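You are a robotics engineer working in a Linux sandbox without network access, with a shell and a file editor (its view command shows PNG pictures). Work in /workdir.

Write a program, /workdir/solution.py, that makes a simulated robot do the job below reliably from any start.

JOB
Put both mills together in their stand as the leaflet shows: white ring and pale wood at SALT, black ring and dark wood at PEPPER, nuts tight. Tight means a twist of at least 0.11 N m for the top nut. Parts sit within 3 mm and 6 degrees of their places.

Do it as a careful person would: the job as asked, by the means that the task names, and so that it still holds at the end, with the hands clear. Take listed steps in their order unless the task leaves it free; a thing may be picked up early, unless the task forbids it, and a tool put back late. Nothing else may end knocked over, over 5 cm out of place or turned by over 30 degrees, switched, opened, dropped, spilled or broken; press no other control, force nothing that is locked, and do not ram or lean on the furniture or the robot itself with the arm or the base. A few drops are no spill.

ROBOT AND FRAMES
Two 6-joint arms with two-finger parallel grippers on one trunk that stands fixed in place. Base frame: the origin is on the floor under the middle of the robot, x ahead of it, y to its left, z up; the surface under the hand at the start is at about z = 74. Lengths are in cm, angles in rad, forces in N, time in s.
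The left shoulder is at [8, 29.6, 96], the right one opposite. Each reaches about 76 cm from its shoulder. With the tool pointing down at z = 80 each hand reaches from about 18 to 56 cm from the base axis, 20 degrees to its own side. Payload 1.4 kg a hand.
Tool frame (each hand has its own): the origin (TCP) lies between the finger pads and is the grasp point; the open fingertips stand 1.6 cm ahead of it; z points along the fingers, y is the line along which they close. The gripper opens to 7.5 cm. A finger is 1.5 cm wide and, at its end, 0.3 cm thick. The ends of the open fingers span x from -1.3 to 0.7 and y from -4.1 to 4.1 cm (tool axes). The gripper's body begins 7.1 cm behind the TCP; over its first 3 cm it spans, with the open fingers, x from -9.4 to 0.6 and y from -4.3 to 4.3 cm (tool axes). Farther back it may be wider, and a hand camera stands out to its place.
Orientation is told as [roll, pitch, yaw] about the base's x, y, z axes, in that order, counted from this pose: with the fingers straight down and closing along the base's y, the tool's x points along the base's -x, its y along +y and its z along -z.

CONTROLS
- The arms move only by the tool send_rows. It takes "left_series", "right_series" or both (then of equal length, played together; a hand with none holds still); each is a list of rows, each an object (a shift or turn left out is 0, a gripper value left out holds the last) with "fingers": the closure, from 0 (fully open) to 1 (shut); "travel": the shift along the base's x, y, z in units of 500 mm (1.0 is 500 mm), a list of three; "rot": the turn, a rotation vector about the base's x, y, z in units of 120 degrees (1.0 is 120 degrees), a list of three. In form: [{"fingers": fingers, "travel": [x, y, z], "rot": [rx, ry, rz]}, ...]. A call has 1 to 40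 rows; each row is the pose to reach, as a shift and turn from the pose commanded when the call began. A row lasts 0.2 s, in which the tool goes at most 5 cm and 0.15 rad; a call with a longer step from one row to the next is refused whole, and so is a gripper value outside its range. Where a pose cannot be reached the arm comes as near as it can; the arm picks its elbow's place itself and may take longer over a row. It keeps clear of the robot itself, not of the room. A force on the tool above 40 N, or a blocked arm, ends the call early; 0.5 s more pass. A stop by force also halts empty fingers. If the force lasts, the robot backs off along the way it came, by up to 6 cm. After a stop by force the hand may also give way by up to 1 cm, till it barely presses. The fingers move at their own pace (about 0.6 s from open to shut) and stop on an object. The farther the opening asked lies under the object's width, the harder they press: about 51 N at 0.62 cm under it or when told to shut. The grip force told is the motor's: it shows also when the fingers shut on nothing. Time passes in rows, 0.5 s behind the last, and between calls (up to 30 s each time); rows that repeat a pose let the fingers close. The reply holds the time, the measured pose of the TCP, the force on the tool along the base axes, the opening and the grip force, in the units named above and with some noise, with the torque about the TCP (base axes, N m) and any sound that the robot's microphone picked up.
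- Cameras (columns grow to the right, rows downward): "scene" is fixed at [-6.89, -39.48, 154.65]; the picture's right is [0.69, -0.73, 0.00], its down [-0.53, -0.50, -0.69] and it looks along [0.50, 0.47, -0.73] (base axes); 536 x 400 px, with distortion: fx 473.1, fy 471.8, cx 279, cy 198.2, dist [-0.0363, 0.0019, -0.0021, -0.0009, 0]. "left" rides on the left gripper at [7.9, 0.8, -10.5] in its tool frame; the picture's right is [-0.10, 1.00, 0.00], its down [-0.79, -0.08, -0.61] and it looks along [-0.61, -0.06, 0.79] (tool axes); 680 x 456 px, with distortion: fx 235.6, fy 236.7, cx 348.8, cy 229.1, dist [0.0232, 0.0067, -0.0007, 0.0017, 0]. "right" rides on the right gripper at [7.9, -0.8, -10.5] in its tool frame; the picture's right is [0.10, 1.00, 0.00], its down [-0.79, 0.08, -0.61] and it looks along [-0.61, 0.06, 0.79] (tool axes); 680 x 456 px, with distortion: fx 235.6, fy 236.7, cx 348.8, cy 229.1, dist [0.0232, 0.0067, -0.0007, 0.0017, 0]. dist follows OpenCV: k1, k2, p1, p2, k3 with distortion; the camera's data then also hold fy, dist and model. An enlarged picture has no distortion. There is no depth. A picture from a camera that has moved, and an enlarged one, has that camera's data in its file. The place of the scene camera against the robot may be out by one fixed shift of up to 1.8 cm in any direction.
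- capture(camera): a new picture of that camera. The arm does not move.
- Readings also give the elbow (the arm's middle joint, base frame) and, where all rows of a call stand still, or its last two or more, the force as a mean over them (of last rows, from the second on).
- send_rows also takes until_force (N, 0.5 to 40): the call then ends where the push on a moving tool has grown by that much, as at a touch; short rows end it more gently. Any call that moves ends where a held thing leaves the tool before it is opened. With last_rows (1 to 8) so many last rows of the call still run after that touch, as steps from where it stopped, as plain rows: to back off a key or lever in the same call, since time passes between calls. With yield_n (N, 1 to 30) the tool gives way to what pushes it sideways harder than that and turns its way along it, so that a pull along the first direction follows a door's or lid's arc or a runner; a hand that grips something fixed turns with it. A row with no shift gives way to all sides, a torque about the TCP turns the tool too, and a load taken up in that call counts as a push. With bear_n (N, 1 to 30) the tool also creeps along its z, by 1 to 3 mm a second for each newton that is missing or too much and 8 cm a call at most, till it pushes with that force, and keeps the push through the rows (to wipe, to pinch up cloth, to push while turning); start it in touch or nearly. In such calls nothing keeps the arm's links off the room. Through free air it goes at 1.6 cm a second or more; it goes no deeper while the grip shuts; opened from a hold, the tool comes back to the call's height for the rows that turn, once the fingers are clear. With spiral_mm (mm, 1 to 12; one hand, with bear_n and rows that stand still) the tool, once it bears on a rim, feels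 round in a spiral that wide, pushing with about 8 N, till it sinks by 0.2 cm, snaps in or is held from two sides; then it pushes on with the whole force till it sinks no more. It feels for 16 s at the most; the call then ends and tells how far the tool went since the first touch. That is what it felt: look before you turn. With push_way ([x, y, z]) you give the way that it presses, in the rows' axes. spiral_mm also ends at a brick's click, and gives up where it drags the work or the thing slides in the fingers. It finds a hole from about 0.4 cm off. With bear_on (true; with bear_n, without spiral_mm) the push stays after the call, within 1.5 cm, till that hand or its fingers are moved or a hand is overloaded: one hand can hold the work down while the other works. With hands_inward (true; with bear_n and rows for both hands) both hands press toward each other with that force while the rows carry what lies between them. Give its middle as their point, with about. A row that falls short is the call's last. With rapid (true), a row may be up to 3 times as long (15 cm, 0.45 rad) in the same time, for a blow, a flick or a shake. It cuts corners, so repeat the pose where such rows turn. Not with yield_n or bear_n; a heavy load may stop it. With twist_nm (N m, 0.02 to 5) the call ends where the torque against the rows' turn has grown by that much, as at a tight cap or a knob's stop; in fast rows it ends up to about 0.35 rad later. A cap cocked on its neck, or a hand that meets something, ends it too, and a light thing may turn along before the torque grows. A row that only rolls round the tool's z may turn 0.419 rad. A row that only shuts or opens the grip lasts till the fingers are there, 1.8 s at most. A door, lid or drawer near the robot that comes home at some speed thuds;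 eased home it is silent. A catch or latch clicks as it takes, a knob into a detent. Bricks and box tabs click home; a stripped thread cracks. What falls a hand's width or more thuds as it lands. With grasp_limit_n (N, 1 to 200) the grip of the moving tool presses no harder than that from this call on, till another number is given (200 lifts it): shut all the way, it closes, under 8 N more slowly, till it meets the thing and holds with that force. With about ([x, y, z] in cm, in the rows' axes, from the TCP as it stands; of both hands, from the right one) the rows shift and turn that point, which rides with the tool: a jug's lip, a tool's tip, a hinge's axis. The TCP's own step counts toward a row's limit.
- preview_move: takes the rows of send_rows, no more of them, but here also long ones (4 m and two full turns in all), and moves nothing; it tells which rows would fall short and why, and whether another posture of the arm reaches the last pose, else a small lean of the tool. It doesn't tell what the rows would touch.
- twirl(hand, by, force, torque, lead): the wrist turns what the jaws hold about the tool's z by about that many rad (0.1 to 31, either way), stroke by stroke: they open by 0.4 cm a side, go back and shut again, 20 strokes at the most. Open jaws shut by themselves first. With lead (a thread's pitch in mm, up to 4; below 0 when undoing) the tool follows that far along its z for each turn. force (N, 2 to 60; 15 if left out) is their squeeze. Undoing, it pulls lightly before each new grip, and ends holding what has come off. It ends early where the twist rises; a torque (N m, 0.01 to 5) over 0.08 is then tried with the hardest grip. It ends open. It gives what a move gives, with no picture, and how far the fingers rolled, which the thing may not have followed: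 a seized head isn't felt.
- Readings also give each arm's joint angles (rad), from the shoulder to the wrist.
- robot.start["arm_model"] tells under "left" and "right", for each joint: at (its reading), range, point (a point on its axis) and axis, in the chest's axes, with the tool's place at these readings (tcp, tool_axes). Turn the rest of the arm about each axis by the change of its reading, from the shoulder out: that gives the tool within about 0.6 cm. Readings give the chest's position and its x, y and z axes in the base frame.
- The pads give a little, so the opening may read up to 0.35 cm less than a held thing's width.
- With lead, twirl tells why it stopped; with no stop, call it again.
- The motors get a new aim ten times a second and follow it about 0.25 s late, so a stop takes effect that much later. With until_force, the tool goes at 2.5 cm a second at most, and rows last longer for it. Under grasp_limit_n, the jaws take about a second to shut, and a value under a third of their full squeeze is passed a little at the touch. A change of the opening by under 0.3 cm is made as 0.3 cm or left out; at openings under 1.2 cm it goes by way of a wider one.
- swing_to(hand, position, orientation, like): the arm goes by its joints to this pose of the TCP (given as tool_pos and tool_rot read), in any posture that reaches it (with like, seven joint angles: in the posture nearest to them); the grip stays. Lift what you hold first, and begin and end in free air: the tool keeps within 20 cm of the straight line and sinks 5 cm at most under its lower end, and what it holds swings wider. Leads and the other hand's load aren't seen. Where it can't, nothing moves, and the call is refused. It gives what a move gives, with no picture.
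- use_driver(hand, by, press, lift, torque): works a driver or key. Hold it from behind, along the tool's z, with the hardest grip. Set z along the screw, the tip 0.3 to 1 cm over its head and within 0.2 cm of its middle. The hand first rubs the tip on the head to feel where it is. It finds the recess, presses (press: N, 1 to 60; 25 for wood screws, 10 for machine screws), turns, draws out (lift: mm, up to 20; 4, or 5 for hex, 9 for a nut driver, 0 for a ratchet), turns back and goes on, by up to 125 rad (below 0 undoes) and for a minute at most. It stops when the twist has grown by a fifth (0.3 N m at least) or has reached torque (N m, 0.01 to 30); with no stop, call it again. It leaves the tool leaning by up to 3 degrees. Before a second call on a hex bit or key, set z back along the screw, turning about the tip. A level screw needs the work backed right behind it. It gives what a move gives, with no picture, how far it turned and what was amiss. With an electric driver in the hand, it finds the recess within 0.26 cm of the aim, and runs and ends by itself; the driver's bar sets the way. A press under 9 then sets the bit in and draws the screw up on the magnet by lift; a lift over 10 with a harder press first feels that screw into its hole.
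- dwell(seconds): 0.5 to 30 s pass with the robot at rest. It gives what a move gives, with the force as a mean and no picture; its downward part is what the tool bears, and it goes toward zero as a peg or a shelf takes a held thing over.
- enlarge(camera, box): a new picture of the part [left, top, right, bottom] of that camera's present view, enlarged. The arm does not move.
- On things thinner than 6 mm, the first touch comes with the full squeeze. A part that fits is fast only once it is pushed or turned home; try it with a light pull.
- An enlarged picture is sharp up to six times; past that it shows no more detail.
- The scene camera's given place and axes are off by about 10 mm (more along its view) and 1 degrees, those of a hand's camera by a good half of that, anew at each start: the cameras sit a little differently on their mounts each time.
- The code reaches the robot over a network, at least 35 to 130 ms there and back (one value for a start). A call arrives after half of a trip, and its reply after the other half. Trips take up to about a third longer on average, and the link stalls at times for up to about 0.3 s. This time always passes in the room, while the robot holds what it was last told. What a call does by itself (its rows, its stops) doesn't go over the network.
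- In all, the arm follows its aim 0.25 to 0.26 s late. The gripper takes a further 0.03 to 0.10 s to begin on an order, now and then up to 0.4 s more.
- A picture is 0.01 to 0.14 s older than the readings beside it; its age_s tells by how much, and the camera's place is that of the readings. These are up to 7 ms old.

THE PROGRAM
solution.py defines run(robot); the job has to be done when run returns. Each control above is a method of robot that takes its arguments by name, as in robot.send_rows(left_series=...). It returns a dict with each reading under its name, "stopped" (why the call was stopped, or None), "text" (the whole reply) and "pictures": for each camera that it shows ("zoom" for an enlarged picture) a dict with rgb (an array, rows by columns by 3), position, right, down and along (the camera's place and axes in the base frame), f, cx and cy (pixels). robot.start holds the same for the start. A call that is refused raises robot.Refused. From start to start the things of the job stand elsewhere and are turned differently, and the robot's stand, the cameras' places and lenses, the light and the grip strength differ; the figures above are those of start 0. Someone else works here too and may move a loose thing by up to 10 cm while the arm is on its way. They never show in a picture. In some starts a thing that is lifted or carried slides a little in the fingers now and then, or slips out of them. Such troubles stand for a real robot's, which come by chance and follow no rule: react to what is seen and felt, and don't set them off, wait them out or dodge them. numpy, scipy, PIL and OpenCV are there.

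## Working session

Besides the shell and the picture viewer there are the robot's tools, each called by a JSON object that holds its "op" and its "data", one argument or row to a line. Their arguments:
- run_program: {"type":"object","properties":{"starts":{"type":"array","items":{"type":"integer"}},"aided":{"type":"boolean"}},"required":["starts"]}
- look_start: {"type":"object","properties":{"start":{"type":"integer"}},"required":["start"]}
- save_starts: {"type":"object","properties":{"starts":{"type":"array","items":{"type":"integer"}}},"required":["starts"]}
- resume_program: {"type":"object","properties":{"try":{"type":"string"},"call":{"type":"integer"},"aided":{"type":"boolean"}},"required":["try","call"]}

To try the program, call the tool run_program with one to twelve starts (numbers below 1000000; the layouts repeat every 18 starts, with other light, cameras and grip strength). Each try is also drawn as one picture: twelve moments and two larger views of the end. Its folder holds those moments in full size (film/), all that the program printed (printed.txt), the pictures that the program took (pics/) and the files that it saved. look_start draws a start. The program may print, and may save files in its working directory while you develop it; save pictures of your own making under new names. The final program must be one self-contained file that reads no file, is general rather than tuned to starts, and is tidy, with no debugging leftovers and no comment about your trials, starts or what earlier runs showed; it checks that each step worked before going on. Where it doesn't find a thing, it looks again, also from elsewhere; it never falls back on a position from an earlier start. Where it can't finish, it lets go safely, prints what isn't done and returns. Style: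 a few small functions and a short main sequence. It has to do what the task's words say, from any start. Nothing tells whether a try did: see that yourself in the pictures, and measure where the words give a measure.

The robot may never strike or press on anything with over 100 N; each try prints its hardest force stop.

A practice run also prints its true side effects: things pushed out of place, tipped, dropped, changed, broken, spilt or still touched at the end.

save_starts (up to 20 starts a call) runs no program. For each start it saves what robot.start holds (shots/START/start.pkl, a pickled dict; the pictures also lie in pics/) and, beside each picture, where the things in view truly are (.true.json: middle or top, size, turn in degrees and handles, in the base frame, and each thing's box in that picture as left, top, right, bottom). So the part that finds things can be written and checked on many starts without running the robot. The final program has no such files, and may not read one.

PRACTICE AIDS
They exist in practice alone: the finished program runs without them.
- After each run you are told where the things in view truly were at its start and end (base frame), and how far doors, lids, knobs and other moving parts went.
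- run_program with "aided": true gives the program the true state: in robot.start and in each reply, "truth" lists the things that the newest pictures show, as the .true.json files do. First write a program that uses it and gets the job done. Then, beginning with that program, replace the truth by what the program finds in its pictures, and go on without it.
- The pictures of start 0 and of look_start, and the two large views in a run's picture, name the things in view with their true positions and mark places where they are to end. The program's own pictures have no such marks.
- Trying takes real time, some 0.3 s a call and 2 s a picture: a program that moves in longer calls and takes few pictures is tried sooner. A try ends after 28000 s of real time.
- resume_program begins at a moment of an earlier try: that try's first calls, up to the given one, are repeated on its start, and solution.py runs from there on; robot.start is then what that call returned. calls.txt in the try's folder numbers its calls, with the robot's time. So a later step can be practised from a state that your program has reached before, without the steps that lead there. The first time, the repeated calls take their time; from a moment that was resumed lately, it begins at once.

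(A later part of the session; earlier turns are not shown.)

```bash
cd /workdir && cat src/70_bench.py src/74_survey.py
```

```text
# ---------------------------------------------------------------- the bench

class Mill:
    """parts are those seen to be in it; begun tells how many may be."""

    def __init__(self, name, pale, socket):
        self.name, self.pale, self.socket = name, pale, socket
        self.parts, self.begun, self.tight = {}, 0, False


NO_LEAFLET = block(shift(100, 0, TABLE), (20, 100, 27))


class Bench:
    """The robot and all that is known about the things on the table."""

    def __init__(self, robot):
        self.link = Link(robot)
        self.arms, self.mills = self.link.arms, [Mill("salt", True, SOCKETS[0]), Mill("pepper", False, SOCKETS[1])]
        self.parts, self.misses, self.stand, self.leaflet, self.table, self.known = [], [], None, NO_LEAFLET, None, False

    def socket(self, mill):
        return carry(self.stand, mill.socket[None])[0]

    def in_mill(self, mill, height):
        """The pose of a part in the mill with its foot at that height."""
        return shift(*self.socket(mill)[:2], height) @ spin(2, yaw_of(self.stand))

    def on_axis(self, point):
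        return any(norm((self.socket(mill) - point)[:2]) < 1.5 for mill in self.mills)

    def over_stand(self, point):
        return np.all(abs(carry(inv(self.stand), point[None])[0, :2]) < STAND.HALF)

    def unheld(self):
        return [part for part in self.parts if all(part is not arm.held for arm in self.arms)]

    def loose(self, kind):
        return [part for part in self.parts if part.kind is kind and all(part is not mill.parts.get(kind) for mill in self.mills)]

    def missing(self):
        return [kind for kind in KINDS if sum(part.kind is kind for part in self.parts) < len(self.mills)]

    def lose(self, part):
        self.parts.remove(part)
        self.misses.append(part.heart)
        raise Trouble(f"the {part.kind.name} is not where it was")

    def is_elusive(self, part):
        """Whether it has been lost from sight more than once at the place where it is."""
        return sum(norm(spot - part.heart) < 2 for spot in self.misses) > 1

    def is_new(self, part):
        twins = [known for known in self.parts if known.kind is part.kind and known.pale == part.pale]
        apart = all(norm(known.middle - part.middle) > 1.8 for known in self.parts) and self.room_round(part, part.pose) > -1.7
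        return len(twins) < 1 + (part.pale is None) and apart

    def outlines(self):
        """For each known thing, points whose hull holds it."""
        corners, circle = grid([-1, 1], [-1, 1], [-1, 1]), carry(spin(2, rad(np.arange(0, 360, 45))), np.eye(3)[:1])[:, 0]
        things = [carry(self.stand @ shift(z=-1), corners * np.r_[np.add(STAND.HALF, 0.4), 1.2])]
        if self.leaflet is not NO_LEAFLET:
            inner = np.linalg.lstsq(self.leaflet[:6, :3], self.leaflet[:6, 3], rcond=None)[0] + self.leaflet[0, :3] * 5 - UP * 8
            things.append(HalfspaceIntersection(self.leaflet * [1, 1, 1, -1], inner).intersections)
        for part in self.parts:
            profile = part.kind.shape.profile
            for piece in (profile[:7], profile[7:]) if part.kind is SPINDLES else (profile,):
                things.append(carry(part.pose, np.vstack([(r + 0.5) * circle + (z + up) * UP for r, z in piece for up in (-0.3, 0.3)])))
        return things

    def obstacles(self, without=(), arm_at=None):
        """The things on the table, and the arm and its poses given as arm_at. The stand is taken to be a little lower
        than it is, as its top is known well and small parts may lie on it."""
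        balls = []
        if arm_at:
            arm, poses = arm_at[0], np.reshape(arm_at[1], (-1, 4, 4))
            hand = np.array([[0, 0, -1, 4.5], [-4.4, 0, -8, 7.5], [-4.4, 0, -16, 4.5], [7, 0, -11.4, 3.5]])
            if arm.held:
                hand = np.vstack([hand, placed_balls(arm.in_hand, arm.held.kind.balls[::2])])
            balls = np.concatenate([arm_balls(arm.side, joint_angles(arm.side, poses)[0]), placed_balls(poses, hand)], 1)
        if self.table is None:
            return Obstacles(TRUNK, [self.leaflet, block(shift(50, 0, TABLE), (80, 100, 16))], balls)
        posts = [post for part in self.unheld() if part not in without for post in part.posts()]
        return Obstacles(TRUNK + posts, [BEAM, self.leaflet, block(self.stand @ shift(z=-1.3), (*STAND.HALF, 1))], balls)

    def is_free(self, arm, pose):
        """Whether the empty hand can be at that pose."""
        q, room = joint_room(arm, pose)
        return room > 0.3 and clearance(arm, pose, hand_balls(arm.width), self.obstacles(), q) > 1.5

    def room_round(self, part, places, without=()):
        return self.obstacles([part, *without]).distance(placed_balls(places, part.kind.balls), table=False)

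    def try_to_go(self, arm, goal):
        balls = hand_balls(arm.width)
        if arm.held:
            balls = np.vstack([balls, placed_balls(arm.in_hand, arm.held.kind.balls[1:])])
        return travel(arm, goal, balls, self.obstacles(arm_at=(arm.other, arm.other.pose)))

    def go(self, arm, goal):
        if not self.try_to_go(arm, goal):
            self.try_to_go(arm.other, parking(arm.other))
            if not self.try_to_go(arm, goal):
                raise Trouble(f"the {arm.side} arm did not get through")

    def park(self, arm):
        if norm(displacement(arm.pose, parking(arm))[:3]) > 3:
            self.go(arm, parking(arm))

    def hiders(self, view, guess):
        """The fingers and the other parts, which may stand in the way of the view."""
        others = [part for part in self.parts if view.shows(view.project(part.middle[None]), -300)[0]
                  and not (part.kind.shape is guess.shape and norm(part.middle - guess.middle) < 2)]
        return view.fingers + [(part.kind.shape, part.pose) for part in others]

    def measure(self, views, *guesses):
        measure(views, guesses, self.hiders)

    def best_guess(self, views, *rounds):
        """The guess that fits the views best. Each round's are wilder than the last one's and have to fit clearly
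        better; beyond the second round they are only tried while none is good."""
        best, score = None, -1.0
        for rank, guesses in enumerate(rounds):
            for guess in guesses if rank < 2 or min(best.qualities) < Guess.GOOD else ():
                self.measure(views, guess)
                if min(guess.qualities) - 0.03 * rank ** 2 > score:
                    best, score = guess, min(guess.qualities) - 0.03 * rank ** 2
        return best


def over_table(arm, outward, reach, z, tilt):
    """The tool's pose at that reach from the shoulder, swung outward by so many degrees."""
    heading = rad(outward) * np.sign(SHOULDERS[arm.side][1])
    return hand_pose(np.r_[SHOULDERS[arm.side][:2] + reach * np.array([np.cos(heading), np.sin(heading)]), z],
                     heading, rad(tilt))


def parking(arm):
    return over_table(arm, 45, 30, 101, 12)


# ---------------------------------------------------------------- finding things on the table

SURVEY = ((-40, 30, 99, 5), (-32, 45, 99, 20), (0, 45, 99, 20), (5, 26, 99, 4), (32, 45, 99, 20), (55, 26, 99, 4))
CELL = 0.5
CELLS = np.dstack(np.meshgrid(np.arange(0, 115, CELL), np.arange(-90, 90, CELL)))


def glance(bench, arm, place):
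    """Two pictures of the table from one of the survey's places."""
    bench.park(arm.other)
    there = bench.try_to_go(arm, over_table(arm, *place))
    return [arm.enlarge(np.array([across, 0.0]), 0.544) for across in (0.3, 0.71) if there]


def overview(bench, turn):
    """Pictures from all of the survey's places, swung outward by so many more degrees."""
    return [view for arm in bench.arms for place in np.add(SURVEY, (turn, 0, 0, 0)) for view in glance(bench, arm, place)]


def bare_map(views, z):
    """For each cell at that height: from 1 where all the views show the table behind it to -1 where none does."""
    total, count = np.zeros((2, *CELLS.shape[:2]), np.float32)
    for view in views:
        pixels = view.project(np.dstack([CELLS, np.full(CELLS.shape[:2], z)]))
        total += view.shows(pixels) * (1 - 2 * sample(view.covered(), pixels))
        count += view.shows(pixels)
    return total / np.maximum(count, 1)


def match(bare, inside, outside, yaws):
    """Where on the map the points inside are covered and those outside are bare: score up to 1, and pose."""
    best, half = (-1.0, None), int(norm(outside, axis=1).max() / CELL) + 1
    for yaw in yaws:
        pattern = np.zeros((2 * half + 1, 2 * half + 1), np.float32)
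        for points, weight in ((inside, -0.5), (outside, 0.5)):
            columns, rows = (points @ spin(2, yaw)[:2, :2].T / CELL + half).round().astype(int).T
            np.add.at(pattern, (rows, columns), weight / len(points))
        _, score, _, (column, row) = cv2.minMaxLoc(cv2.filter2D(bare, -1, pattern, borderType=cv2.BORDER_CONSTANT))
        if score > best[0]:
            best = score, upright(np.r_[CELLS[row, column], TABLE], yaw)
    return best


def stand_in(views):
    """The stand's rough pose if the views show it, else None."""
    points = grid(np.arange(-14, 14.1, 0.5), np.arange(-8, 8.1, 0.5))
    beyond = (abs(points) - STAND.HALF).max(1)
    score, pose = match(bare_map(views, TABLE + STAND.HEIGHT), points[beyond < -0.6], points[beyond > 1.2], rad(np.arange(0, 180, 5)))
    return shift(z=STAND.HEIGHT) @ pose if score > 0.6 else None


def find_stand(bench):
    """Looks for the stand; returns the arm that sees it, and its pose either way round."""
    for place in SURVEY:
        for arm in bench.arms:
            rough = stand_in(glance(bench, arm, place))
            if rough is None:
                continue
            view = arm.look(rough[:3, 3], 24)
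            fit = fit_stand(view, rough, spread([1.5] * 3, 0.05, 0.05, 0.07))[0]
            if fit.quality > 0.72 and fit.visible > 0.85:
                return arm, upright(view.at_height(view.project(fit.pose[None, :3, 3]), rough[2, 3])[0], yaw_of(fit.pose))
    raise Trouble("the stand was not found")


def calibrate(bench):
    """Finds the stand and measures both arms against it."""
    finder, stand = find_stand(bench)
    calibration = Calibration(bench.arms, stand)
    calibration.observe(finder)
    for arm in (finder, finder.other):
        bench.park(arm.other)
        seen = 0
        for pose in calibration_poses(arm, calibration.stand()[:3, 3], 14):
            seen += seen < 8 and bench.try_to_go(arm, pose) and calibration.observe(arm)
        if seen < 5:
            raise Trouble(f"the {arm.side} camera did not see enough of the stand")
        arm.table_tint = np.median(calibration.tints[arm.side], 0)
    bench.stand = calibration.stand() @ spin(2, np.pi * (calibration.votes < 0))


def leaflet_in(bare):
    """The leaflet, which leans back from a straight foot, as a convex block."""
    face = grid(np.arange(0.5, 6, 0.5), np.arange(-20, 20.1, 0.5))
    front = grid(np.arange(-4, -0.9, 0.5), np.arange(-22, 22.1, 1.0))
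    sides = grid(np.arange(-2, 3, 0.5), np.r_[-25:-21.9:0.25, 22:25.1:0.25])
    score, foot = match(bare, face, np.vstack([front, sides]), rad(np.arange(-75, 76, 3)))
    if score < 0.5:
        return NO_LEAFLET
    slope = (foot @ spin(1, rad(25)))[:3, 0]
    return np.vstack([block(foot @ shift(9.5, 0, 13), (10, 21.5, 14)), np.r_[-slope, 0.5 - slope @ foot[:3, 3]]])


def patches(bench, view):
    """The patches in the view that are neither the table nor a known thing: their middles and areas (cm2)."""
    mask = view.covered().astype(np.uint8)
    for points in bench.outlines():
        if carry(inv(view.pose), points)[:, 2].min() > 1:
            cv2.fillConvexPoly(mask, cv2.convexHull(view.project(points).astype(np.int32)), 0)
    mask = cv2.morphologyEx(mask, cv2.MORPH_OPEN, np.ones((3, 3)))
    _, _, boxes, middles = cv2.connectedComponentsWithStats(cv2.morphologyEx(mask, cv2.MORPH_CLOSE, np.ones((5, 5))))
    whole = view.shows(boxes[:, :2], 1) & view.shows(boxes[:, :2] + boxes[:, 2:4], 1)
    sights, depths = view.at_height(middles, TABLE + 1.5) - view.eye, 1 / norm(view.rays(middles), axis=1)
    areas = boxes[:, 4] * (norm(sights, axis=1) / view.f) ** 2 * depths ** 3
    keep = whole & (areas > 0.6) & (areas < 70) & (norm(sights, axis=1) < 70)
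    return list(zip(middles[keep], areas[keep]))


def best_views(views, point, count):
    showing = [view for view in views if view.shows(view.project(point[None]), 25)[0]]
    return sorted(showing, key=lambda view: norm(view.eye - point))[:count]


def is_pale(view, guess):
    """Whether the part's side that faces the camera is brighter than a dark part would be."""
    toward = carry(inv(guess.pose), view.eye[None])[0]
    angles = np.arctan2(toward[1], toward[0]) + np.linspace(-0.9, 0.9, 7)
    heights = np.linspace(0.3, 0.95, 6) * guess.shape.height
    points = [[r * np.cos(a), r * np.sin(a), z] for z, r in zip(heights, np.interp(heights, *guess.shape.profile.T[::-1]))
              for a in angles]
    colours = sample(view.rgb, view.project(carry(guess.pose, np.array([points]))))
    return np.median(tints(colours)[..., 2]) - view.table_tint[2] > -0.7


def ways_to_rest(bench, shape, rests, view, pixel, heights=(0,)):
    """Guesses for a shape that is on the table or the stand in one of the rests. Its heart shows round that pixel or,
    if it lies, a point of its axis at one of the heights over its heart."""
    for rest in rests:
        lies = abs(rest[2, 2]) < 0.97
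        for yaw, height in grid(rad(np.arange(0, 360, 30)), heights) if lies else [(0, 0)]:
            point = carry(spin(2, yaw) @ rest, (shape.heart + height * UP)[None])[0]
            low, high = (np.r_[(view.at_height(pixel[None], point[2] + z)[0] - point)[:2], z] for z in (0, STAND.HEIGHT))
            yield resting(shape, upright(high if bench.over_stand(high) else low, yaw) @ rest,
                          0.2 + 0.3 * shape.radius + 0.1 * lies * shape.height)


def levelled(bench, part):
    """The nearest pose in which the part rests flat, unless it may lean on something."""
    if not part.stands and bench.room_round(part, part.pose) < 0.5:
        return part.pose
    rest = min(part.kind.shape.rests(), key=lambda T: abs(T[2, 2] - part.pose[2, 2]))
    place = np.r_[part.heart[:2], STAND.HEIGHT * bench.over_stand(part.heart)]
    return spun_like(upright(place, np.arctan2(*part.pose[1::-1, 2])) @ rest, part.pose)


def likeness(bench, views, part):
    """Measures a part in the views that show it best; tells how well its outline was met there."""
    guess = resting(part.kind.shape, levelled(bench, part), 0.25)
    bench.measure(best_views(views, part.middle, 4), guess)
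    part.pose = guess.pose
    return np.mean(sorted(guess.qualities or [0])[-2:]) + 0.04 * guess.pose[2, 2]


def identify(bench, views, view, middle, area, fallen):
    """The missing part that makes that patch of the view, or None. fallen lets it lie in any way."""
    guesses = []
    for kind in bench.missing():
        if not 0.15 - 0.1 * fallen < area / (2 * kind.shape.radius * min(kind.shape.height + 1, 4 * kind.shape.radius)) < 1.8:
            continue
        ways = ways_to_rest(bench, kind.shape, kind.shape.rests(), view, middle, (0, 4, 8) if kind is SPINDLES else (0,))
        for guess in islice(ways, None if fallen else 1):
            bench.measure([view], guess)
            guesses.append((guess.quality, kind, guess))
    best = (Guess.MET if fallen else 0.64, None)
    for quality, kind, guess in sorted(guesses, key=lambda entry: -entry[0])[:4]:
        if quality > Guess.MET:
            part = Part(kind, is_pale(view, guess) if kind in COLOURED else None, guess.pose)
            best = max(best, ((2 * likeness(bench, views, part) + quality) / 3, part), key=lambda entry: entry[0])
    return best[1]


def new_part(bench, views, fallen, tried):
    """A missing part that the views show, or None; tried collects the patches that have been looked into."""
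    found = [(view, middle, area, view.at_height(middle[None], TABLE + 1.5)[0])
             for view in views for middle, area in patches(bench, view)]
    for view, middle, area, spot in sorted(found, key=lambda patch: norm(patch[3] - patch[0].eye)):
        near = [seen for seen, place in tried if norm(place - spot) < 2]
        if view in near or len(near) > 2:
            continue
        tried.append((view, spot))
        part = identify(bench, views, view, middle, area, fallen)
        if part and bench.is_new(part) and (not fallen or inspect(bench, part)):
            return part
    return None


def gather(bench, views):
    """Adds the missing parts that the views show to the bench, first those that stand."""
    for fallen in (False, True):
        tried = []
        while bench.missing() and (part := new_part(bench, views, fallen, tried)):
            bench.parts.append(part)


def recheck_stand(bench, views):
    """Makes sure that the stand is where it was, or finds where it has gone."""
    for pose, play in ((bench.stand, 0.2), (stand_in(views), 1.0)):
        if pose is not None:
            turn = wrap(yaw_of(pose) - yaw_of(bench.stand), np.pi)
            guess = Guess(STAND, upright(pose[:3, 3], yaw_of(bench.stand) + turn), spread(play, play, 0.01, 1e-4, 1e-4, play / 12))
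            bench.measure(best_views(views, guess.middle, 4), guess)
            if guess.quality > Guess.MET:
                bench.stand = guess.pose if norm(guess.middle - bench.stand[:3, 3]) > 0.4 else bench.stand
                return
    raise Trouble("the stand is gone")
```

```bash
cd /workdir && cat src/80_handle.py src/84_mill.py; sed -n 228,276p runs/032_start132/log.txt | cut -c1-220
```

```text
# ---------------------------------------------------------------- looking at parts

def look_at(arm, part, margin=3.0):
    return arm.look(part.middle, max(part.kind.shape.height, 2 * part.kind.shape.radius) + margin)


def watch(bench, arm, points, work=None, earlier=()):
    """Takes the hand to where its camera sees the points, best from another side than the earlier views; if the other
    hand is to go through the poses work, from their side and out of their way. Tells whether it got there."""
    aim, distance, dip, pan, nod = np.random.default_rng(0).uniform(
        [-np.pi, 22, 0.05, -0.25, -0.45], [np.pi, 48, 0.9, 0.25, -0.1], (8000, 5)).T
    eyes = np.mean(points, 0) - distance[:, None] * np.c_[np.cos(aim) * np.cos(dip), np.sin(aim) * np.cos(dip), -np.sin(dip)]
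    tools = hand_pose(eyes, aim + pan, np.pi / 2 - dip - rad(37.5) - nod) @ shift(*-arm.mount[:3, 3])
    q, room = joint_room(arm, tools)
    score, usable = -distance / 15 - (dip / 0.6) ** 2, (room > 1) & (tools[:, 2, 3] > 92)
    for view in earlier:
        score -= 2.5 * np.cos(aim - np.arctan2(*(points[0] - view.eye)[1::-1])) ** 2
    if work is not None:
        score -= ((abs(wrap(aim - np.arctan2(work[0, 1, 2], work[0, 0, 2]))) - np.pi / 2) / 0.5) ** 2
    best = np.flatnonzero(usable)[np.argsort(-score[usable])[:250]]
    if not len(best):
        return False
    busy = (arm.other, arm.other.pose if work is None else work)
    gaps = clearance(arm, tools[best], hand_balls(arm.width), bench.obstacles(arm_at=busy), q[best])
    sights = np.concatenate([p + unit(eyes[best] - p)[:, None] * np.arange(4.0, 20)[:, None] for p in points], 1)
    hidden = np.minimum(bench.obstacles().distance(np.pad(sights, ((0, 0), (0, 0), (0, 1)))) - 1, 0)
    order = np.argsort(-(score[best] + 1.5 * np.minimum(gaps - 5, 0) + 2 * hidden))
    return any(bench.try_to_go(arm, tools[best[k]]) for k in order[gaps[order] > 2.5][:12:3])


def views_of(bench, point, size):
    """Pictures of the point, one from each hand that can get a view of it, the nearer first."""
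    views = []
    for arm in sorted(bench.arms, key=lambda arm: norm(point - SHOULDERS[arm.side])):
        bench.park(arm.other)
        if watch(bench, arm, [point], earlier=views):
            views.append(arm.look(point, size))
    return views


def locate(bench, part, views, play, anyhow):
    """Measures a part that may be off by about play and, with anyhow, may rest in another way than was thought;
    with two views it may also lean on something. Tells how well its outline was met."""
    shape = part.kind.shape
    near = ([resting(shape, part.pose, doubt, anyhow)] for doubt in (play, 2 * play + 0.2))
    leans = len(views) > 1 and bench.room_round(part, part.pose) < 1
    rests = shape.rests() + [shape.tilted(rad(angle)) for angle in range(20, 161, 20) if leans]
    others = ways_to_rest(bench, shape, rests, views[0], views[0].project(part.heart[None])[0]) if anyhow else ()
    best = bench.best_guess(views, *near, others)
    part.pose = spun_like(best.pose, part.pose)
    return best.quality


def inspect(bench, part):
    """Measures a part from both sides; tells whether it is really there."""
    views = views_of(bench, part.middle, 2 * part.kind.shape.radius + part.kind.shape.height + 5)
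    there = bool(views) and locate(bench, part, views, 0.6, True) > Guess.SURE
    part.pose = levelled(bench, part)
    return there


def in_fingers(arm, play, slide=0.0, swing=0.0):
    """A guess for the held part, slid along its axis and swung between the pads by so much, give or take play."""
    pivot = arm.pose @ shift(*arm.hold.point)
    arm.held.pose = arm.part_pose
    pose = pivot @ spin(1, swing) @ inv(pivot) @ arm.part_pose @ shift(z=slide)
    turns = (play / 8, 0.045 if arm.held.kind is NUTS else play / 3, play / 8)
    return Guess(arm.held.kind.shape, pose, loose(pose, pivot, (play, 0.1, play), turns))


def check_grip(bench, arm, *watchers):
    """Measures how the part lies in the fingers. A nut's outline is the same whether it leans towards the camera or
    away from it, so that a swing has to be seen by the other hand too."""
    part, height = arm.held, arm.held.kind.shape.height
    part.pose = arm.part_pose
    swings = [0] if part.kind is NUTS and not watchers else rad(np.arange(-36, 37, 12))
    wild = (in_fingers(arm, 0.4, *change) for change in grid(np.arange(-1.0 * (height // 4), height // 4 + 1), swings))
    views = [look_at(hand, part, 3.5 + 0.25 * height) for hand in (arm, *watchers)]
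    best = bench.best_guess(views, [in_fingers(arm, 0.15)], [in_fingers(arm, 0.6)], wild)
    if best.qualities[0] < 0.6 or abs(arm.width - part.kind.width) > 0.75:
        raise Trouble(f"the {part.kind.name} is not properly in the hand")
    part.pose, arm.in_hand = best.pose, inv(arm.pose) @ best.pose


def find_square(arm):
    """Measures how the square foot of the held spindle is turned. It mirrors the table, so that it shows faintly."""
    for _ in range(3):
        pose = arm.part_pose
        view = arm.look(pose[:3, 3], 6)
        fits = [Fit(view, SPINDLE.foot, pose @ spin(2, turn), spread([0.03] * 3, 0.002, 0.002, 0.08), view.fingers)
                for turn in rad(np.arange(-45, 45, 10))]
        best = max(fits, key=lambda fit: fit.quality)
        rivals = [fit.quality for fit in fits if abs(wrap(yaw_of(fit.pose) - yaw_of(best.pose), np.pi / 2)) > 0.15]
        if best.quality > max(rivals) + 0.15:
            arm.in_hand = arm.in_hand @ spin(2, yaw_of(inv(pose) @ best.pose))
            return
        arm.move(shift(z=1.0) @ arm.pose)
    raise Trouble("the spindle's foot was not made out")


# ---------------------------------------------------------------- picking up and setting down

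def lift(bench, arm):
    """Lifts the held part off the table, or straight up out of a mill."""
    foot = arm.part_pose[:3, 3]
    arm.move(shift(z=max(arm.held.kind.entry + 2 - foot[2], 0) if bench.on_axis(foot) else LIFT) @ arm.pose, 0.8)


def pick_up(bench, move):
    """Closes in on the part, looking at it, and takes it. Tells False if it turns out to need another move."""
    arm, part, release, axis = move.arm, move.part, inv(move.grip), move.part.pose[:3, 2]
    least = 0.35 if part.kind is NUTS and not part.stands else 0.6  # a fallen nut's flanks mirror the table
    bench.park(arm.other)
    arm.open_to(part.kind.opening)
    for back, play in ((14, 0.8), (BACK_OFF, 0.5), (4.0, 0.2), (1.2, 0.12)):
        goal = part.pose @ release @ shift(z=-back)
        if back < BACK_OFF:
            arm.move(goal)
        elif back == BACK_OFF or bench.is_free(arm, goal):
            bench.go(arm, goal)
        else:
            continue
        if locate(bench, part, [look_at(arm, part, 3 + 6 * play)], play, part.stands) < least:
            bench.lose(part)
        awkward = back >= BACK_OFF and ease_at(bench, arm, part, shift(z=0.2) @ part.pose, move.grip[None])[0, 0] < 0
        if awkward or axis @ part.pose[:3, 2] < np.cos(rad(15)):
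            arm.move(arm.pose @ shift(z=min(back - BACK_OFF, 0)))
            return False
    arm.move(part.pose @ release)
    arm.settle(part.pose @ release, move.hold.point, 0.12)
    arm.grip(part.kind.force)
    arm.held, arm.hold, arm.in_hand = part, move.hold, inv(arm.pose) @ part.pose
    lift(bench, arm)
    check_grip(bench, arm)
    return True


def lower(arm, place):
    """Lowers the held part straight down to the place; tells how far above it something stopped it."""
    above = arm.part_pose[2, 3] - place[2, 3]
    while above > 0.1:
        arm.move(arm.holding(shift(z=max(above - 1.5, -0.3)) @ place), 0.5, touching=True)
        before, above = above, arm.part_pose[2, 3] - place[2, 3]
        if above > before - 0.1:
            break
    return above


def let_go(arm, part):
    arm.relax()
    part.pose = arm.part_pose
    arm.open_to(part.kind.opening)
    arm.held = None
    arm.move(arm.pose @ shift(z=-BACK_OFF))


def set_down(bench, arm, places):
    """Puts the held part on the table, at the first of the places that the hand gets to."""
    part = arm.held
    for place in places:
        table = ease_at(bench, arm, part, place, arm.in_hand[None])[0]
        place = place @ spin(2, TURNS[table.argmax()])
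        if table.max() > 0 and bench.room_round(part, place) > 0.8 and bench.try_to_go(arm, arm.holding(shift(z=LIFT) @ place)):
            lower(arm, shift(z=-0.3) @ place)
            let_go(arm, part)
            part.pose = place
            return
    raise Trouble(f"there is no place for the {part.kind.name}")


def put_aside(bench, arm):
    """Stands the held part on a free spot near by, or else lays it there."""
    set_down(bench, arm, [place for lying in (False, True) for place in free_places(bench, arm.held, arm.part_pose[:3, 3], lying)])


# ---------------------------------------------------------------- putting parts into a mill

def landmarks(bench, mill, kind):
    """Guesses for what shows where a part of this kind goes in, the telling one first, and that point on it."""
    if kind is SPINDLES:
        return [Guess(STAND, bench.stand, spread([0.1] * 3, [0.002] * 3))], mill.socket
    below = {BARRELS: [RINGS], HEADS: [SPINDLES, BARRELS], NUTS: [HEADS]}[kind]
    guesses = []
    for part in map(mill.parts.get, below):
        lean = 0.012 if part.kind is SPINDLES else 0.008
        guesses.append(Guess(part.kind.shape, part.pose, spread(0.1, 0.1, 0.1, lean, lean, 0.01), 0.6 if part.kind is SPINDLES else None))
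    return guesses, UP * (kind.gate - below[0].seat)


def find_gate(bench, hands, mill, gate):
    """Looks from the hands at the held part and at the place where it goes in; returns that place."""
    arm, kind = hands[0], hands[0].held.kind
    size = {SPINDLES: 9, BARRELS: 13, HEADS: 12, NUTS: 9}[kind]
    middle = gate + UP * {SPINDLES: 1.5, BARRELS: 3.5, HEADS: -1.0, NUTS: -1.5}[kind]
    held, (marks, point) = in_fingers(arm, 0.12), landmarks(bench, mill, kind)
    bench.measure([hand.look(middle, size) for hand in hands], held, *marks)
    if marks[0].quality < Guess.MET:
        raise Trouble(f"the place for the {kind.name} was not seen")
    arm.in_hand = inv(arm.pose) @ held.pose
    if min(held.qualities) < 0.6:
        check_grip(bench, *hands)
    return carry(marks[0].pose, point[None])[0]


def shoulder_turn(arm, point, depth):
    """The turn of the joints that lowers the point by the shoulder alone, which strays least."""
    return np.array([0, depth / (norm(point[:2] - SHOULDERS[arm.side][:2]) - 2), 0, 0, 0, 0])


def peck(arm, gate):
    """Lowers the held part onto the gate, then presses a little harder; tells whether it has sunk in."""
    for depth in (arm.part_pose[2, 3] - gate[2] + 0.6, 0.7):
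        arm.drive(arm.joints + np.outer([0.4, 0.7, 1], shoulder_turn(arm, gate, depth)), touching=True)
        if arm.part_pose[2, 3] < gate[2] - 0.3:
            return True
    return False


def is_on_tip(bench, hands, gate):
    """Whether the held nut is seen to have sunk over the spindle, and not just to have given way in the fingers."""
    check_grip(bench, *hands)
    off = hands[0].part_pose[:3, 3] - gate
    return off[2] < -0.2 and norm(off[:2]) < 0.5


def enter(bench, hands, mill, yaw):
    """Pecks till the held part has gone into its close fit; returns where that is."""
    arm, kind = hands[0], hands[0].held.kind
    gate = np.r_[bench.socket(mill)[:2], kind.gate]

    def over(height):
        return arm.pose_at(arm.joints_for(arm.holding(upright(gate, yaw))) - shoulder_turn(arm, gate, height))

    for attempt in range(10):
        arm.move(over(0.9))
        if attempt % 3 == 2:
            check_grip(bench, *hands)
        arm.settle(over(0.7), arm.in_hand[:3, 3], 0.12)
        gate = find_gate(bench, hands, mill, gate)
        arm.settle(over(0.6), arm.in_hand[:3, 3], 0.05)
        if peck(arm, gate) and (kind is not NUTS or is_on_tip(bench, hands, gate)):
            return gate
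    raise Trouble(f"the {kind.name} would not go in")


def push_home(arm, place):
    """Lowers the held part to its place. Where it catches, it is raised a little and goes down again circling."""
    angles = np.linspace(0, 4.5 * np.pi, 21)[1:]
    radii = 0.8 * (angles < angles[-1])
    circling = shift(radii * np.cos(angles), radii * np.sin(angles), -np.minimum(0.28 * angles, 1.0))
    for _ in range(4):
        above = lower(arm, place)
        if above < 0.35:
            return
        clear = shift(z=above + 0.45) @ place
        arm.move(arm.holding(clear))
        arm.settle(arm.holding(clear), arm.in_hand[:3, 3], 0.08)
        arm.follow(arm.holding(circling @ clear), touching=True)
    raise Trouble(f"the {arm.held.kind.name} would not go home")


def put_in(bench, arm, mill):
    """Puts the held part into the mill. Tells False if the hand can't, the way that it holds the part."""
    part, kind = arm.held, arm.held.kind
    if kind is SPINDLES:
        find_square(arm)
    table = ease_in(bench, arm, part, mill, arm.in_hand[None])[0]
    turn = table[::QUARTER].argmax() * QUARTER if kind is SPINDLES else table.argmax()
    if table[turn] < 0:
        return False
    axis, yaw, low = bench.socket(mill)[:2], yaw_of(bench.stand) + TURNS[turn], lowest(kind, arm.in_hand)

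    def at(height):
        return shift(*axis, height) @ spin(2, yaw)

    bench.go(arm, arm.holding(at(kind.entry + 2)))
    mill.begun = len(mill.parts) + 1
    work = arm.holding(at(np.linspace(kind.entry + 2, low, 3)))
    watched = kind.gate and watch(bench, arm.other, at(np.array([kind.gate + 0.5, kind.gate - 0.5]))[:, :3, 3], work)
    hands = [arm, arm.other] if watched else [arm]
    check_grip(bench, arm)
    if kind.entry != kind.gate:
        arm.move(arm.holding(at(kind.entry + 1)))
        arm.settle(arm.holding(at(kind.entry + 1)), arm.in_hand[:3, 3], 0.15)
        push_home(arm, at(kind.gate + 1.5 if kind.gate else low + 0.3))
    if kind.gate:
        axis = enter(bench, hands, mill, yaw)[:2]
    if kind is NUTS:
        hands = [arm]
        bench.park(arm.other)
        run = clockwise_run(nut_ease(bench, arm, mill, arm.in_hand[None]))[0, turn]
        arm.held = None  # once turned, it holds on to the spindle
        stroke(arm, at(arm.part_pose[2, 3]), TURNS[:max(run, 2)])
    elif kind.gate:
        push_home(arm, at(low))
    let_go(arm, part)
    part.pose = at(part.foot[2] if kind is NUTS else kind.seat)
    if not sits(bench, mill, part, [look_at(hand, part) for hand in hands]):
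        raise Trouble(f"the {kind.name} does not sit right")
    mill.parts[kind] = part
    return True


def sits(bench, mill, part, views):
    """Measures a part that is on the mill's axis, and tells whether it is home; a nut may still be on its way."""
    lean = 0.01 if part.kind in (HEADS, NUTS) else 0.03
    guess = Guess(part.kind.shape, part.pose, spread(0.12, 0.12, 0.45, lean, lean, 0.03))
    bench.measure(views, guess)
    off = guess.pose[:3, 3] - bench.in_mill(mill, part.kind.seat)[:3, 3]
    home = (guess.quality > Guess.SURE and norm(off[:2]) < 0.6 and guess.pose[2, 2] > np.cos(rad(5))
            and -0.45 < off[2] < (1.2 if part.kind is NUTS else 0.45))
    if part.kind is NUTS or not home:
        part.pose = guess.pose
    return home


# ---------------------------------------------------------------- screwing the nuts on

TIGHT, SCREW_GRIP, NUT_OPENING = 0.2, 30, 3.6


def nut_ease(bench, arm, mill, grips):
    way = bench.in_mill(mill, np.array([TIP, NUTS.seat]))
    return ease(arm, way, grips, NUTS.opening, bench.obstacles([arm.held, *mill.parts.values()]))


def stroke(arm, start, turns):
    """Turns the nut clockwise from its pose start, pressing lightly; tells whether the twist rose to TIGHT."""
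    return arm.follow(arm.holding(shift(z=-0.15) @ start @ spin(2, -turns[1:])), touching=True, twist_nm=TIGHT) == "twist"


def gap_under_nut(bench, arm, mill):
    """Measures the nut and the head; returns how far they are apart."""
    head, nut = mill.parts[HEADS], mill.parts[NUTS]
    for play in (0.1, 0.4):
        guesses = [Guess(part.kind.shape, part.pose, spread([play] * 3, [0.012] * 3)) for part in (nut, head)]
        bench.measure([arm.look(nut.foot - UP, 9)], *guesses)
        if min(guess.quality for guess in guesses) > Guess.MET:
            nut.pose, head.pose = (guess.pose for guess in guesses)
            return nut.foot[2] - head.foot[2] - HEAD.height
        arm.link.call("dwell", seconds=1.5)
    mill.begun = KINDS.index(NUTS)
    raise Trouble("the nut is not on its spindle")


def screw_on(bench, mill):
    """Turns the nut stroke by stroke till it is down on the head and the twist has risen twice running."""
    nut, grips = mill.parts[NUTS], grips_of(NUTS.mill_holds)
    tables = np.array([nut_ease(bench, arm, mill, grips) for arm in bench.arms])
    runs = clockwise_run(tables - 3.0)
    scores = runs - np.array([[hold.cost] for hold in NUTS.mill_holds]) * 6 + 0.1 * tables
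    side, choice, turn = np.unravel_index(scores.argmax(), scores.shape)
    arm, hold, turns = bench.arms[side], NUTS.mill_holds[choice], TURNS[:runs[side, choice, turn]]
    if len(turns) < 4:
        raise Trouble("no hand can turn the nut")
    yaw, arm.in_hand, idle, stops = yaw_of(bench.stand) + TURNS[turn], hold.pose, 0, 0
    bench.park(arm.other)
    arm.open_to(NUT_OPENING)
    bench.go(arm, arm.holding(upright(nut.foot, yaw)) @ shift(z=-BACK_OFF))
    gap_under_nut(bench, arm, mill)
    arm.move(arm.holding(upright(nut.foot, yaw)))
    for _ in range(int(rad(3300) / turns[-1])):
        gap = gap_under_nut(bench, arm, mill)
        start, idle = upright(nut.foot, yaw), idle + (gap < -0.05)
        arm.settle(arm.holding(start), hold.point, 0.12)
        arm.grip(SCREW_GRIP if idle < 5 else 1.5 * SCREW_GRIP)
        gripped = abs(arm.width - NUTS.width) < 0.25
        stops = stops + 1 if gripped and stroke(arm, start, turns) and gap < 0.1 else 0
        mill.tight = stops == 2
        arm.relax()
        arm.open_to(NUT_OPENING)
        if mill.tight:
            break
        turned = wrap(yaw - yaw_of(arm.part_pose) - np.pi / 2) + np.pi / 2
        arm.follow(arm.holding(start @ spin(2, -np.linspace(turned, 0, 12)[1:])))
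    arm.move(arm.pose @ shift(z=-BACK_OFF))
    if not mill.tight:
        raise Trouble("the nut does not get tight")
[ 561 p222  975.4]     b [221] HEAD round 0 q [0.96] d [-0.08 -0.01  0.02] turn 0 all [0.96, 0.96]
[ 563 p223  976.9]     b [222] HEAD round 0 q [0.94] d [-0.06  0.04 -0.01] turn 0 all [0.94, 0.94]
[ 563 p223  976.9]   locate 0.94 head foot [ 62.78 -35.81  74.11] ax [0.  0.2] | err [-0.34 -0.3   0.11] z 74.0 tilt 0 yaw 70.0
[ 567 p224  982.2]     b [223] HEAD round 0 q [0.92] d [ 0.02 -0.02  0.04] turn 0 all [0.92, 0.92]
[ 567 p224  982.2]   grip    head foot [ 62.73 -35.8   76.74] ax [0.3 0.3] | err [-0.29 -0.29  0.34] z 76.4 tilt 0 yaw 70.0 | w 5.0 F [ 1 -1 -2]
[ 567 p224  982.2] PUT head salt [46.6   2.81 76.  ]
[ 569 p224  993.5]    watch True left [37.85 13.73 93.84]
[ 570 p225  993.5]     b [224] HEAD round 0 q [0.95] d [ 0.  0. -0.] turn 0 all [0.95, 0.95]
[ 570 p225  993.5]   grip    head foot [46.5   2.54 92.14] ax [0.5 0.2] | err [-0.01 -0.15  0.04] z 92.1 tilt 0 yaw 117.0 | w 5.0 F [2 1 1]
[ 574 p227  995.5]     m [225, 226] HEAD q[0.95 0.97] d[ 0.02  0.02 -0.02] SPINDLE q[0.98 0.95] d[0.01 0.04 0.04] BARREL q[0.95 0.98] d[-0.08 -0.03 -0.04]
[ 574 p227  995.5]    gate [46.61  2.84 90.44] from socket [0.01 0.03]
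[ 583 p227 1004.2]   in      head foot [46.5   2.81 89.73] ax [0.6 0.7] | err [-0.11  0.04 -0.07] z 89.7 tilt 1 yaw 117.0 | w 5.0 F [0 0 0]
[ 587 p227 1009.3]    lower 4 above 0.55 off [0.37 0.38]
[ 592 p227 1017.8]    lower 2 above 0.54 off [0.29 0.27]
[ 596 p227 1025.3]    lower 2 above 0.49 off [0.28 0.31]
[ 605 p227 1037.1]    lower 2 above 0.54 off [0.46 0.41]
[ 608 p227 1043.3] TROUBLE the head would not go home @ ['add_part', 'put_in', 'put_in', 'push_home']
[ 615 p227 1060.7]    lower 3 above 0.84 off [0.48 0.66]
[ 618 p227 1064.3]   set down
[ 657 p251 1110.5]     m [229, 230, 241, 242] STAND q[0.89 0.76 0.77 0.83] d[-0.06  0.01 -0.  ]
[ 659 p251 1118.8]    watch True left [43.41 12.66 92.25]
[ 662 p252 1129.7]    watch True right [37.81 -2.73 93.51]
[ 663 p253 1129.7]     m [251, 252] HEAD q[0.3  0.26] d[0. 0. 0.]
[ 663 p253 1129.7]   sits False head foot [46.6   2.81 85.  ] ax [0. 0.] | err [13.98 -3.69 11.  ] z 74.0 tilt 0 yaw 128.0
[ 663 p253 1129.7]   stuck False head foot [46.73  2.37 89.14] ax [1.8 0.4] | err [14.18 -4.11 15.14] z 74.0 tilt 0 yaw 128.0
[ 665 p253 1142.1]    watch True left [41.46 13.67 92.56]
[ 668 p254 1154.4]    watch True right [36.96 -0.76 94.3 ]
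[ 669 p255 1154.4]     m [253, 254] BARREL q[0.93 0.97] d[ 0.11  0.   -0.03]
[ 669 p255 1154.4]   sits True barrel foot [46.6   2.81 76.  ] ax [0. 0.] | err [-0.12 -0.09  0.  ] z 76.0 tilt 0 yaw -99.0
[ 669 p255 1154.4] STOCK salt 4 -> 3
[ 671 p255 1166.3]    watch True left [53.14 15.44 92.65]
[ 674 p256 1179.3]    watch True right [48.54  3.35 94.38]
[ 675 p257 1179.3]     m [255, 256] BARREL q[0.93 0.93] d[ 0.06 -0.07 -0.04]
[ 675 p257 1179.3]   sits True barrel foot [58.07  4.57 76.  ] ax [0. 0.] | err [-0.06 -0.03  0.  ] z 76.0 tilt 0 yaw 90.0
[ 675 p257 1179.3] STOCK pepper 3 -> 3
[ 675 p257 1179.3] SURVEY [('nu', 51.9, -14.0), ('heD', 39.4, 19.7), ('heP', 32.5, 6.5), ('nu', 58.0, 33.3), ('sp', 46.6, 2.8), ('riP', 46.6, 2.8), ('baP', 46.6, 2.8), ('sp', 58.1, 4.6), ('riD', 58.1, 4.6), ('baD', 58.1,
[ 675 p257 1179.3] PICK head right [32.49  6.54 73.99] angle 38.0 score 5.6 to None
[ 678 p258 1187.0]     b [257] HEAD round 0 q [0.98] d [0.05 0.09 0.01] turn 0 all [0.98, 0.98]
[ 680 p259 1191.2]     b [258] HEAD round 0 q [0.98] d [-0.12 -0.07 -0.02] turn 0 all [0.98, 0.98]
[ 682 p260 1192.5]     b [259] HEAD round 0 q [0.96] d [ 0.09 -0.07 -0.  ] turn 0 all [0.96, 0.96]
[ 684 p261 1194.1]     b [260] HEAD round 0 q [0.95] d [0.01 0.02 0.02] turn 0 all [0.95, 0.95]
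[ 684 p261 1194.1]   locate 0.95 head foot [32.52  6.52 73.99] ax [ 0.1 -0.1] | err [-0.11  0.02 -0.01] z 74.0 tilt 0 yaw 128.0
[ 689 p262 1200.3]     b [261] HEAD round 0 q [0.95] d [ 0.01 -0.03  0.04] turn 0 all [0.95, 0.95]
[ 689 p262 1200.3]   grip    head foot [32.43  6.38 76.36] ax [ 0.6 -0.1] | err [-0.07 -0.02  0.06] z 76.2 tilt 0 yaw 128.0 | w 4.98 F [ 0  0 -3]
[ 689 p262 1200.3] PUT head salt [46.6   2.81 76.  ]
[ 690 p262 1202.8] STOPPED send_rows stopped in row 5 (right hand): the held thing left the tool; the commanded pose is now the measured one
[ 690 p262 1202.8] TROUBLE the right arm was stopped (stopped in row 5 (right hand): the held thing left the tool; the commanded pose is now the measured one) @ ['add_part', 'put_in', 'put_in', 'go', 'try_to_go', 'travel
[ 729 p286 1248.5]     m [264, 265, 276, 277] STAND q[0.91 0.78 0.82 0.87] d[-0.06 -0.01 -0.  ]
[ 731 p286 1256.9]    watch True left [43.49 12.74 92.03]
```

```bash
cd /workdir && for r in 025 028 032; do for d in runs/${r}_start*; do awk -v d=$d '/ PUT /{what=$0; sub(/.*PUT /,"",what); split(what,w," "); kind=w[1]} /lower/{ for(i=1;i<=NF;i++) if($i=="above") a=$(i+1); if (a>0.35) print d, kind, $0 }' $d/log.txt; done; done | cut -c1-150 | head -60; cat src/60_parts.py
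```

```text
runs/032_start129 spindle [ 241 p111  472.2]    lower 2 above 2.65 off [0.77 1.89]
runs/032_start131 barrel [ 429 p172  731.0]    lower 2 above 0.61 off [ 0.52 -0.2 ]
runs/032_start132 ring [ 440 p193  807.1]    lower 3 above 0.41 off [ 0.04 -0.01]
runs/032_start132 head [ 587 p227 1009.3]    lower 4 above 0.55 off [0.37 0.38]
runs/032_start132 head [ 592 p227 1017.8]    lower 2 above 0.54 off [0.29 0.27]
runs/032_start132 head [ 596 p227 1025.3]    lower 2 above 0.49 off [0.28 0.31]
runs/032_start132 head [ 605 p227 1037.1]    lower 2 above 0.54 off [0.46 0.41]
runs/032_start132 head [ 615 p227 1060.7]    lower 3 above 0.84 off [0.48 0.66]
runs/032_start133 spindle [ 213 p102  463.8]    lower 3 above 0.86 off [0.1  0.22]
runs/032_start133 head [ 707 p272 1352.8]    lower 3 above 0.39 off [0.15 0.12]
runs/032_start138 head [ 426 p157  699.9]    lower 3 above 0.38 off [0.13 0.  ]


# ---------------------------------------------------------------- the parts and the ways to hold them

class Hold:
    """A way to hold a part: at a height over its foot, by a point of the tool, with the fingers at an angle to its
    axis (0 is from its top) and the camera towards its foot unless flipped. pose is the part's in the tool's frame."""

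    def __init__(self, height, point, angle, flip, cost):
        self.point, self.cost = np.array(point), cost
        self.pose = inv(hand_pose(UP * height, 0.0, rad(angle)) @ spin(2, flip) @ shift(*-self.point))


class Kind:
    """A kind of part. It goes into the mill with the main hold, where it is so wide, at one of the angles, the best
    first; the spare holds are for a part that lies or is far away. Three heights of its foot in the mill: at entry
    it meets the mill, at gate it has to go into a close fit, and at seat it is home."""

    def __init__(self, name, shape, force, width, main, angles, spares, entry, gate, seat):
        self.name, self.shape, self.force, self.entry, self.gate, self.seat = name, shape, force, entry, gate, seat
        self.width, self.opening = width, FULL_OPENING if width > 4 else width + 2.4
        heights = np.linspace(0, shape.height, int(shape.height / 0.8) + 1)
        self.balls = np.array([[0, 0, z, np.interp(z, *shape.profile.T[::-1])] for z in heights])
        self.mill_holds = [Hold(*main, angle, 0.0, 0.1 * rank) for rank, angle in enumerate(angles)]
        spares = [main] + [(height, (0, 0, depth)) for height, depth in spares]
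        others = [Hold(*place, angle, flip, 0.6 + 0.15 * rank + 0.003 * angle) for rank, place in enumerate(spares)
                  for flip in (0.0, np.pi) for angle in (20, 35, 45, 52, 60, 68, 76, 90, 105, 120, 128, 135, 145, 160)]
        self.holds = self.mill_holds + [hold for hold in others if self.clears_palm(hold)]

    def clears_palm(self, hold):
        x, _, z = carry(hold.pose, self.balls[:, :3]).T
        return not np.any((z < Fingers.BASE + 0.4) & (x > -9.8) & (x < 1.0))


TIP = 90.4
KINDS = SPINDLES, RINGS, BARRELS, HEADS, NUTS = (
    Kind("spindle", SPINDLE, 30, 0.5, (9.5, (-0.2, 0, 0.3)), (40, 30, 50, 20, 58), [(4.5, 0.9), (7, 1.1), (11, 1.2)], 76.0, 76.0, 75.2),
    Kind("ring", RING, 15, 3.65, (1.2, (0, 0, 1.0)), (45, 38, 30, 49), [(0.4, 1.0)], TIP, None, 76.3),
    Kind("barrel", BARREL, 30, 4.7, (8.8, (-0.4, 0, 0)), (45, 52, 38, 58, 30, 20), [(8.7, 0.9), (5.5, 0.9), (1.2, 0.9)], TIP, 77.9, 76.0),
    Kind("head", HEAD, 25, 5.1, (2.3, (-0.2, 0, 0.4)), (38, 45, 30, 20, 50), [(3.3, 1.1), (1.9, 1.0)], TIP, TIP, 85.0),
    Kind("nut", NUT, 20, 2.07, (1.25, (0, 0, 0.9)), (25, 32, 18, 38, 44, 48, 60, 70), [(0.65, 1.0), (1.0, 1.15)], TIP, TIP, 89.4))
COLOURED = (RINGS, BARRELS, HEADS)


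class Part:
    """A part, with the pose of its foot; pale is None for those that are alike in both mills."""

    def __init__(self, kind, pale, pose):
        self.kind, self.pale, self.pose = kind, pale, pose

    @property
    def foot(self):
        return self.pose[:3, 3]

    @property
    def middle(self):
        return carry(self.pose, self.kind.shape.middle[None])[0]

    @property
    def heart(self):
        return carry(self.pose, self.kind.shape.heart[None])[0]

    @property
    def stands(self):
        return self.pose[2, 2] > 0.97

    def posts(self):
        if not self.stands:
            balls = placed_balls(self.pose, self.kind.balls)
            return [[x, y, r, z + r] for x, y, z, r in balls[np.r_[1:len(balls):2, -1]]]
        x, y, z = self.foot
        if self.kind is SPINDLES:
            return [[x, y, 1.75, z + 2.9], [x, y, 0.4, z + SPINDLE.height]]
        return [[x, y, self.kind.shape.radius, z + self.kind.shape.height]]


def resting(shape, pose, play, may_lean=True):
    """A guess for a shape at rest that may have been shifted by about play, and turned if it lies."""
    turn = 0 if abs(pose[2, 2]) > 0.97 else min(play, 0.7)
    lean = turn * may_lean
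    turns = (0.003 + 0.09 * lean, 0.003 + 0.09 * lean, 0.03 + 0.2 * turn)
    return Guess(shape, pose, loose(pose, shift(*carry(pose, shape.heart[None])[0]), (play, play, 0.08 + 0.3 * lean), turns))awk: fatal: cannot open file `runs/025_start100/log.txt' for reading: No such file or directory
awk: fatal: cannot open file `runs/025_start101/log.txt' for reading: No such file or directory
awk: fatal: cannot open file `runs/025_start102/log.txt' for reading: No such file or directory
awk: fatal: cannot open file `runs/025_start103/log.txt' for reading: No such file or directory
awk: fatal: cannot open file `runs/025_start104/log.txt' for reading: No such file or directory
awk: fatal: cannot open file `runs/025_start105/log.txt' for reading: No such file or directory
awk: fatal: cannot open file `runs/025_start106/log.txt' for reading: No such file or directory
awk: fatal: cannot open file `runs/025_start107/log.txt' for reading: No such file or directory
awk: fatal: cannot open file `runs/025_start108/log.txt' for reading: No such file or directory
awk: fatal: cannot open file `runs/025_start109/log.txt' for reading: No such file or directory
awk: fatal: cannot open file `runs/025_start110/log.txt' for reading: No such file or directory
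awk: fatal: cannot open file `runs/025_start111/log.txt' for reading: No such file or directory
awk: fatal: cannot open file `runs/028_start112/log.txt' for reading: No such file or directory
awk: fatal: cannot open file `runs/028_start113/log.txt' for reading: No such file or directory
awk: fatal: cannot open file `runs/028_start114/log.txt' for reading: No such file or directory
awk: fatal: cannot open file `runs/028_start115/log.txt' for reading: No such file or directory
awk: fatal: cannot open file `runs/028_start116/log.txt' for reading: No such file or directory
awk: fatal: cannot open file `runs/028_start117/log.txt' for reading: No such file or directory
awk: fatal: cannot open file `runs/028_start118/log.txt' for reading: No such file or directory
awk: fatal: cannot open file `runs/028_start119/log.txt' for reading: No such file or directory
awk: fatal: cannot open file `runs/028_start120/log.txt' for reading: No such file or directory
awk: fatal: cannot open file `runs/028_start121/log.txt' for reading: No such file or directory
awk: fatal: cannot open file `runs/028_start122/log.txt' for reading: No such file or directory
awk: fatal: cannot open file `runs/028_start123/log.txt' for reading: No such file or directory
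```

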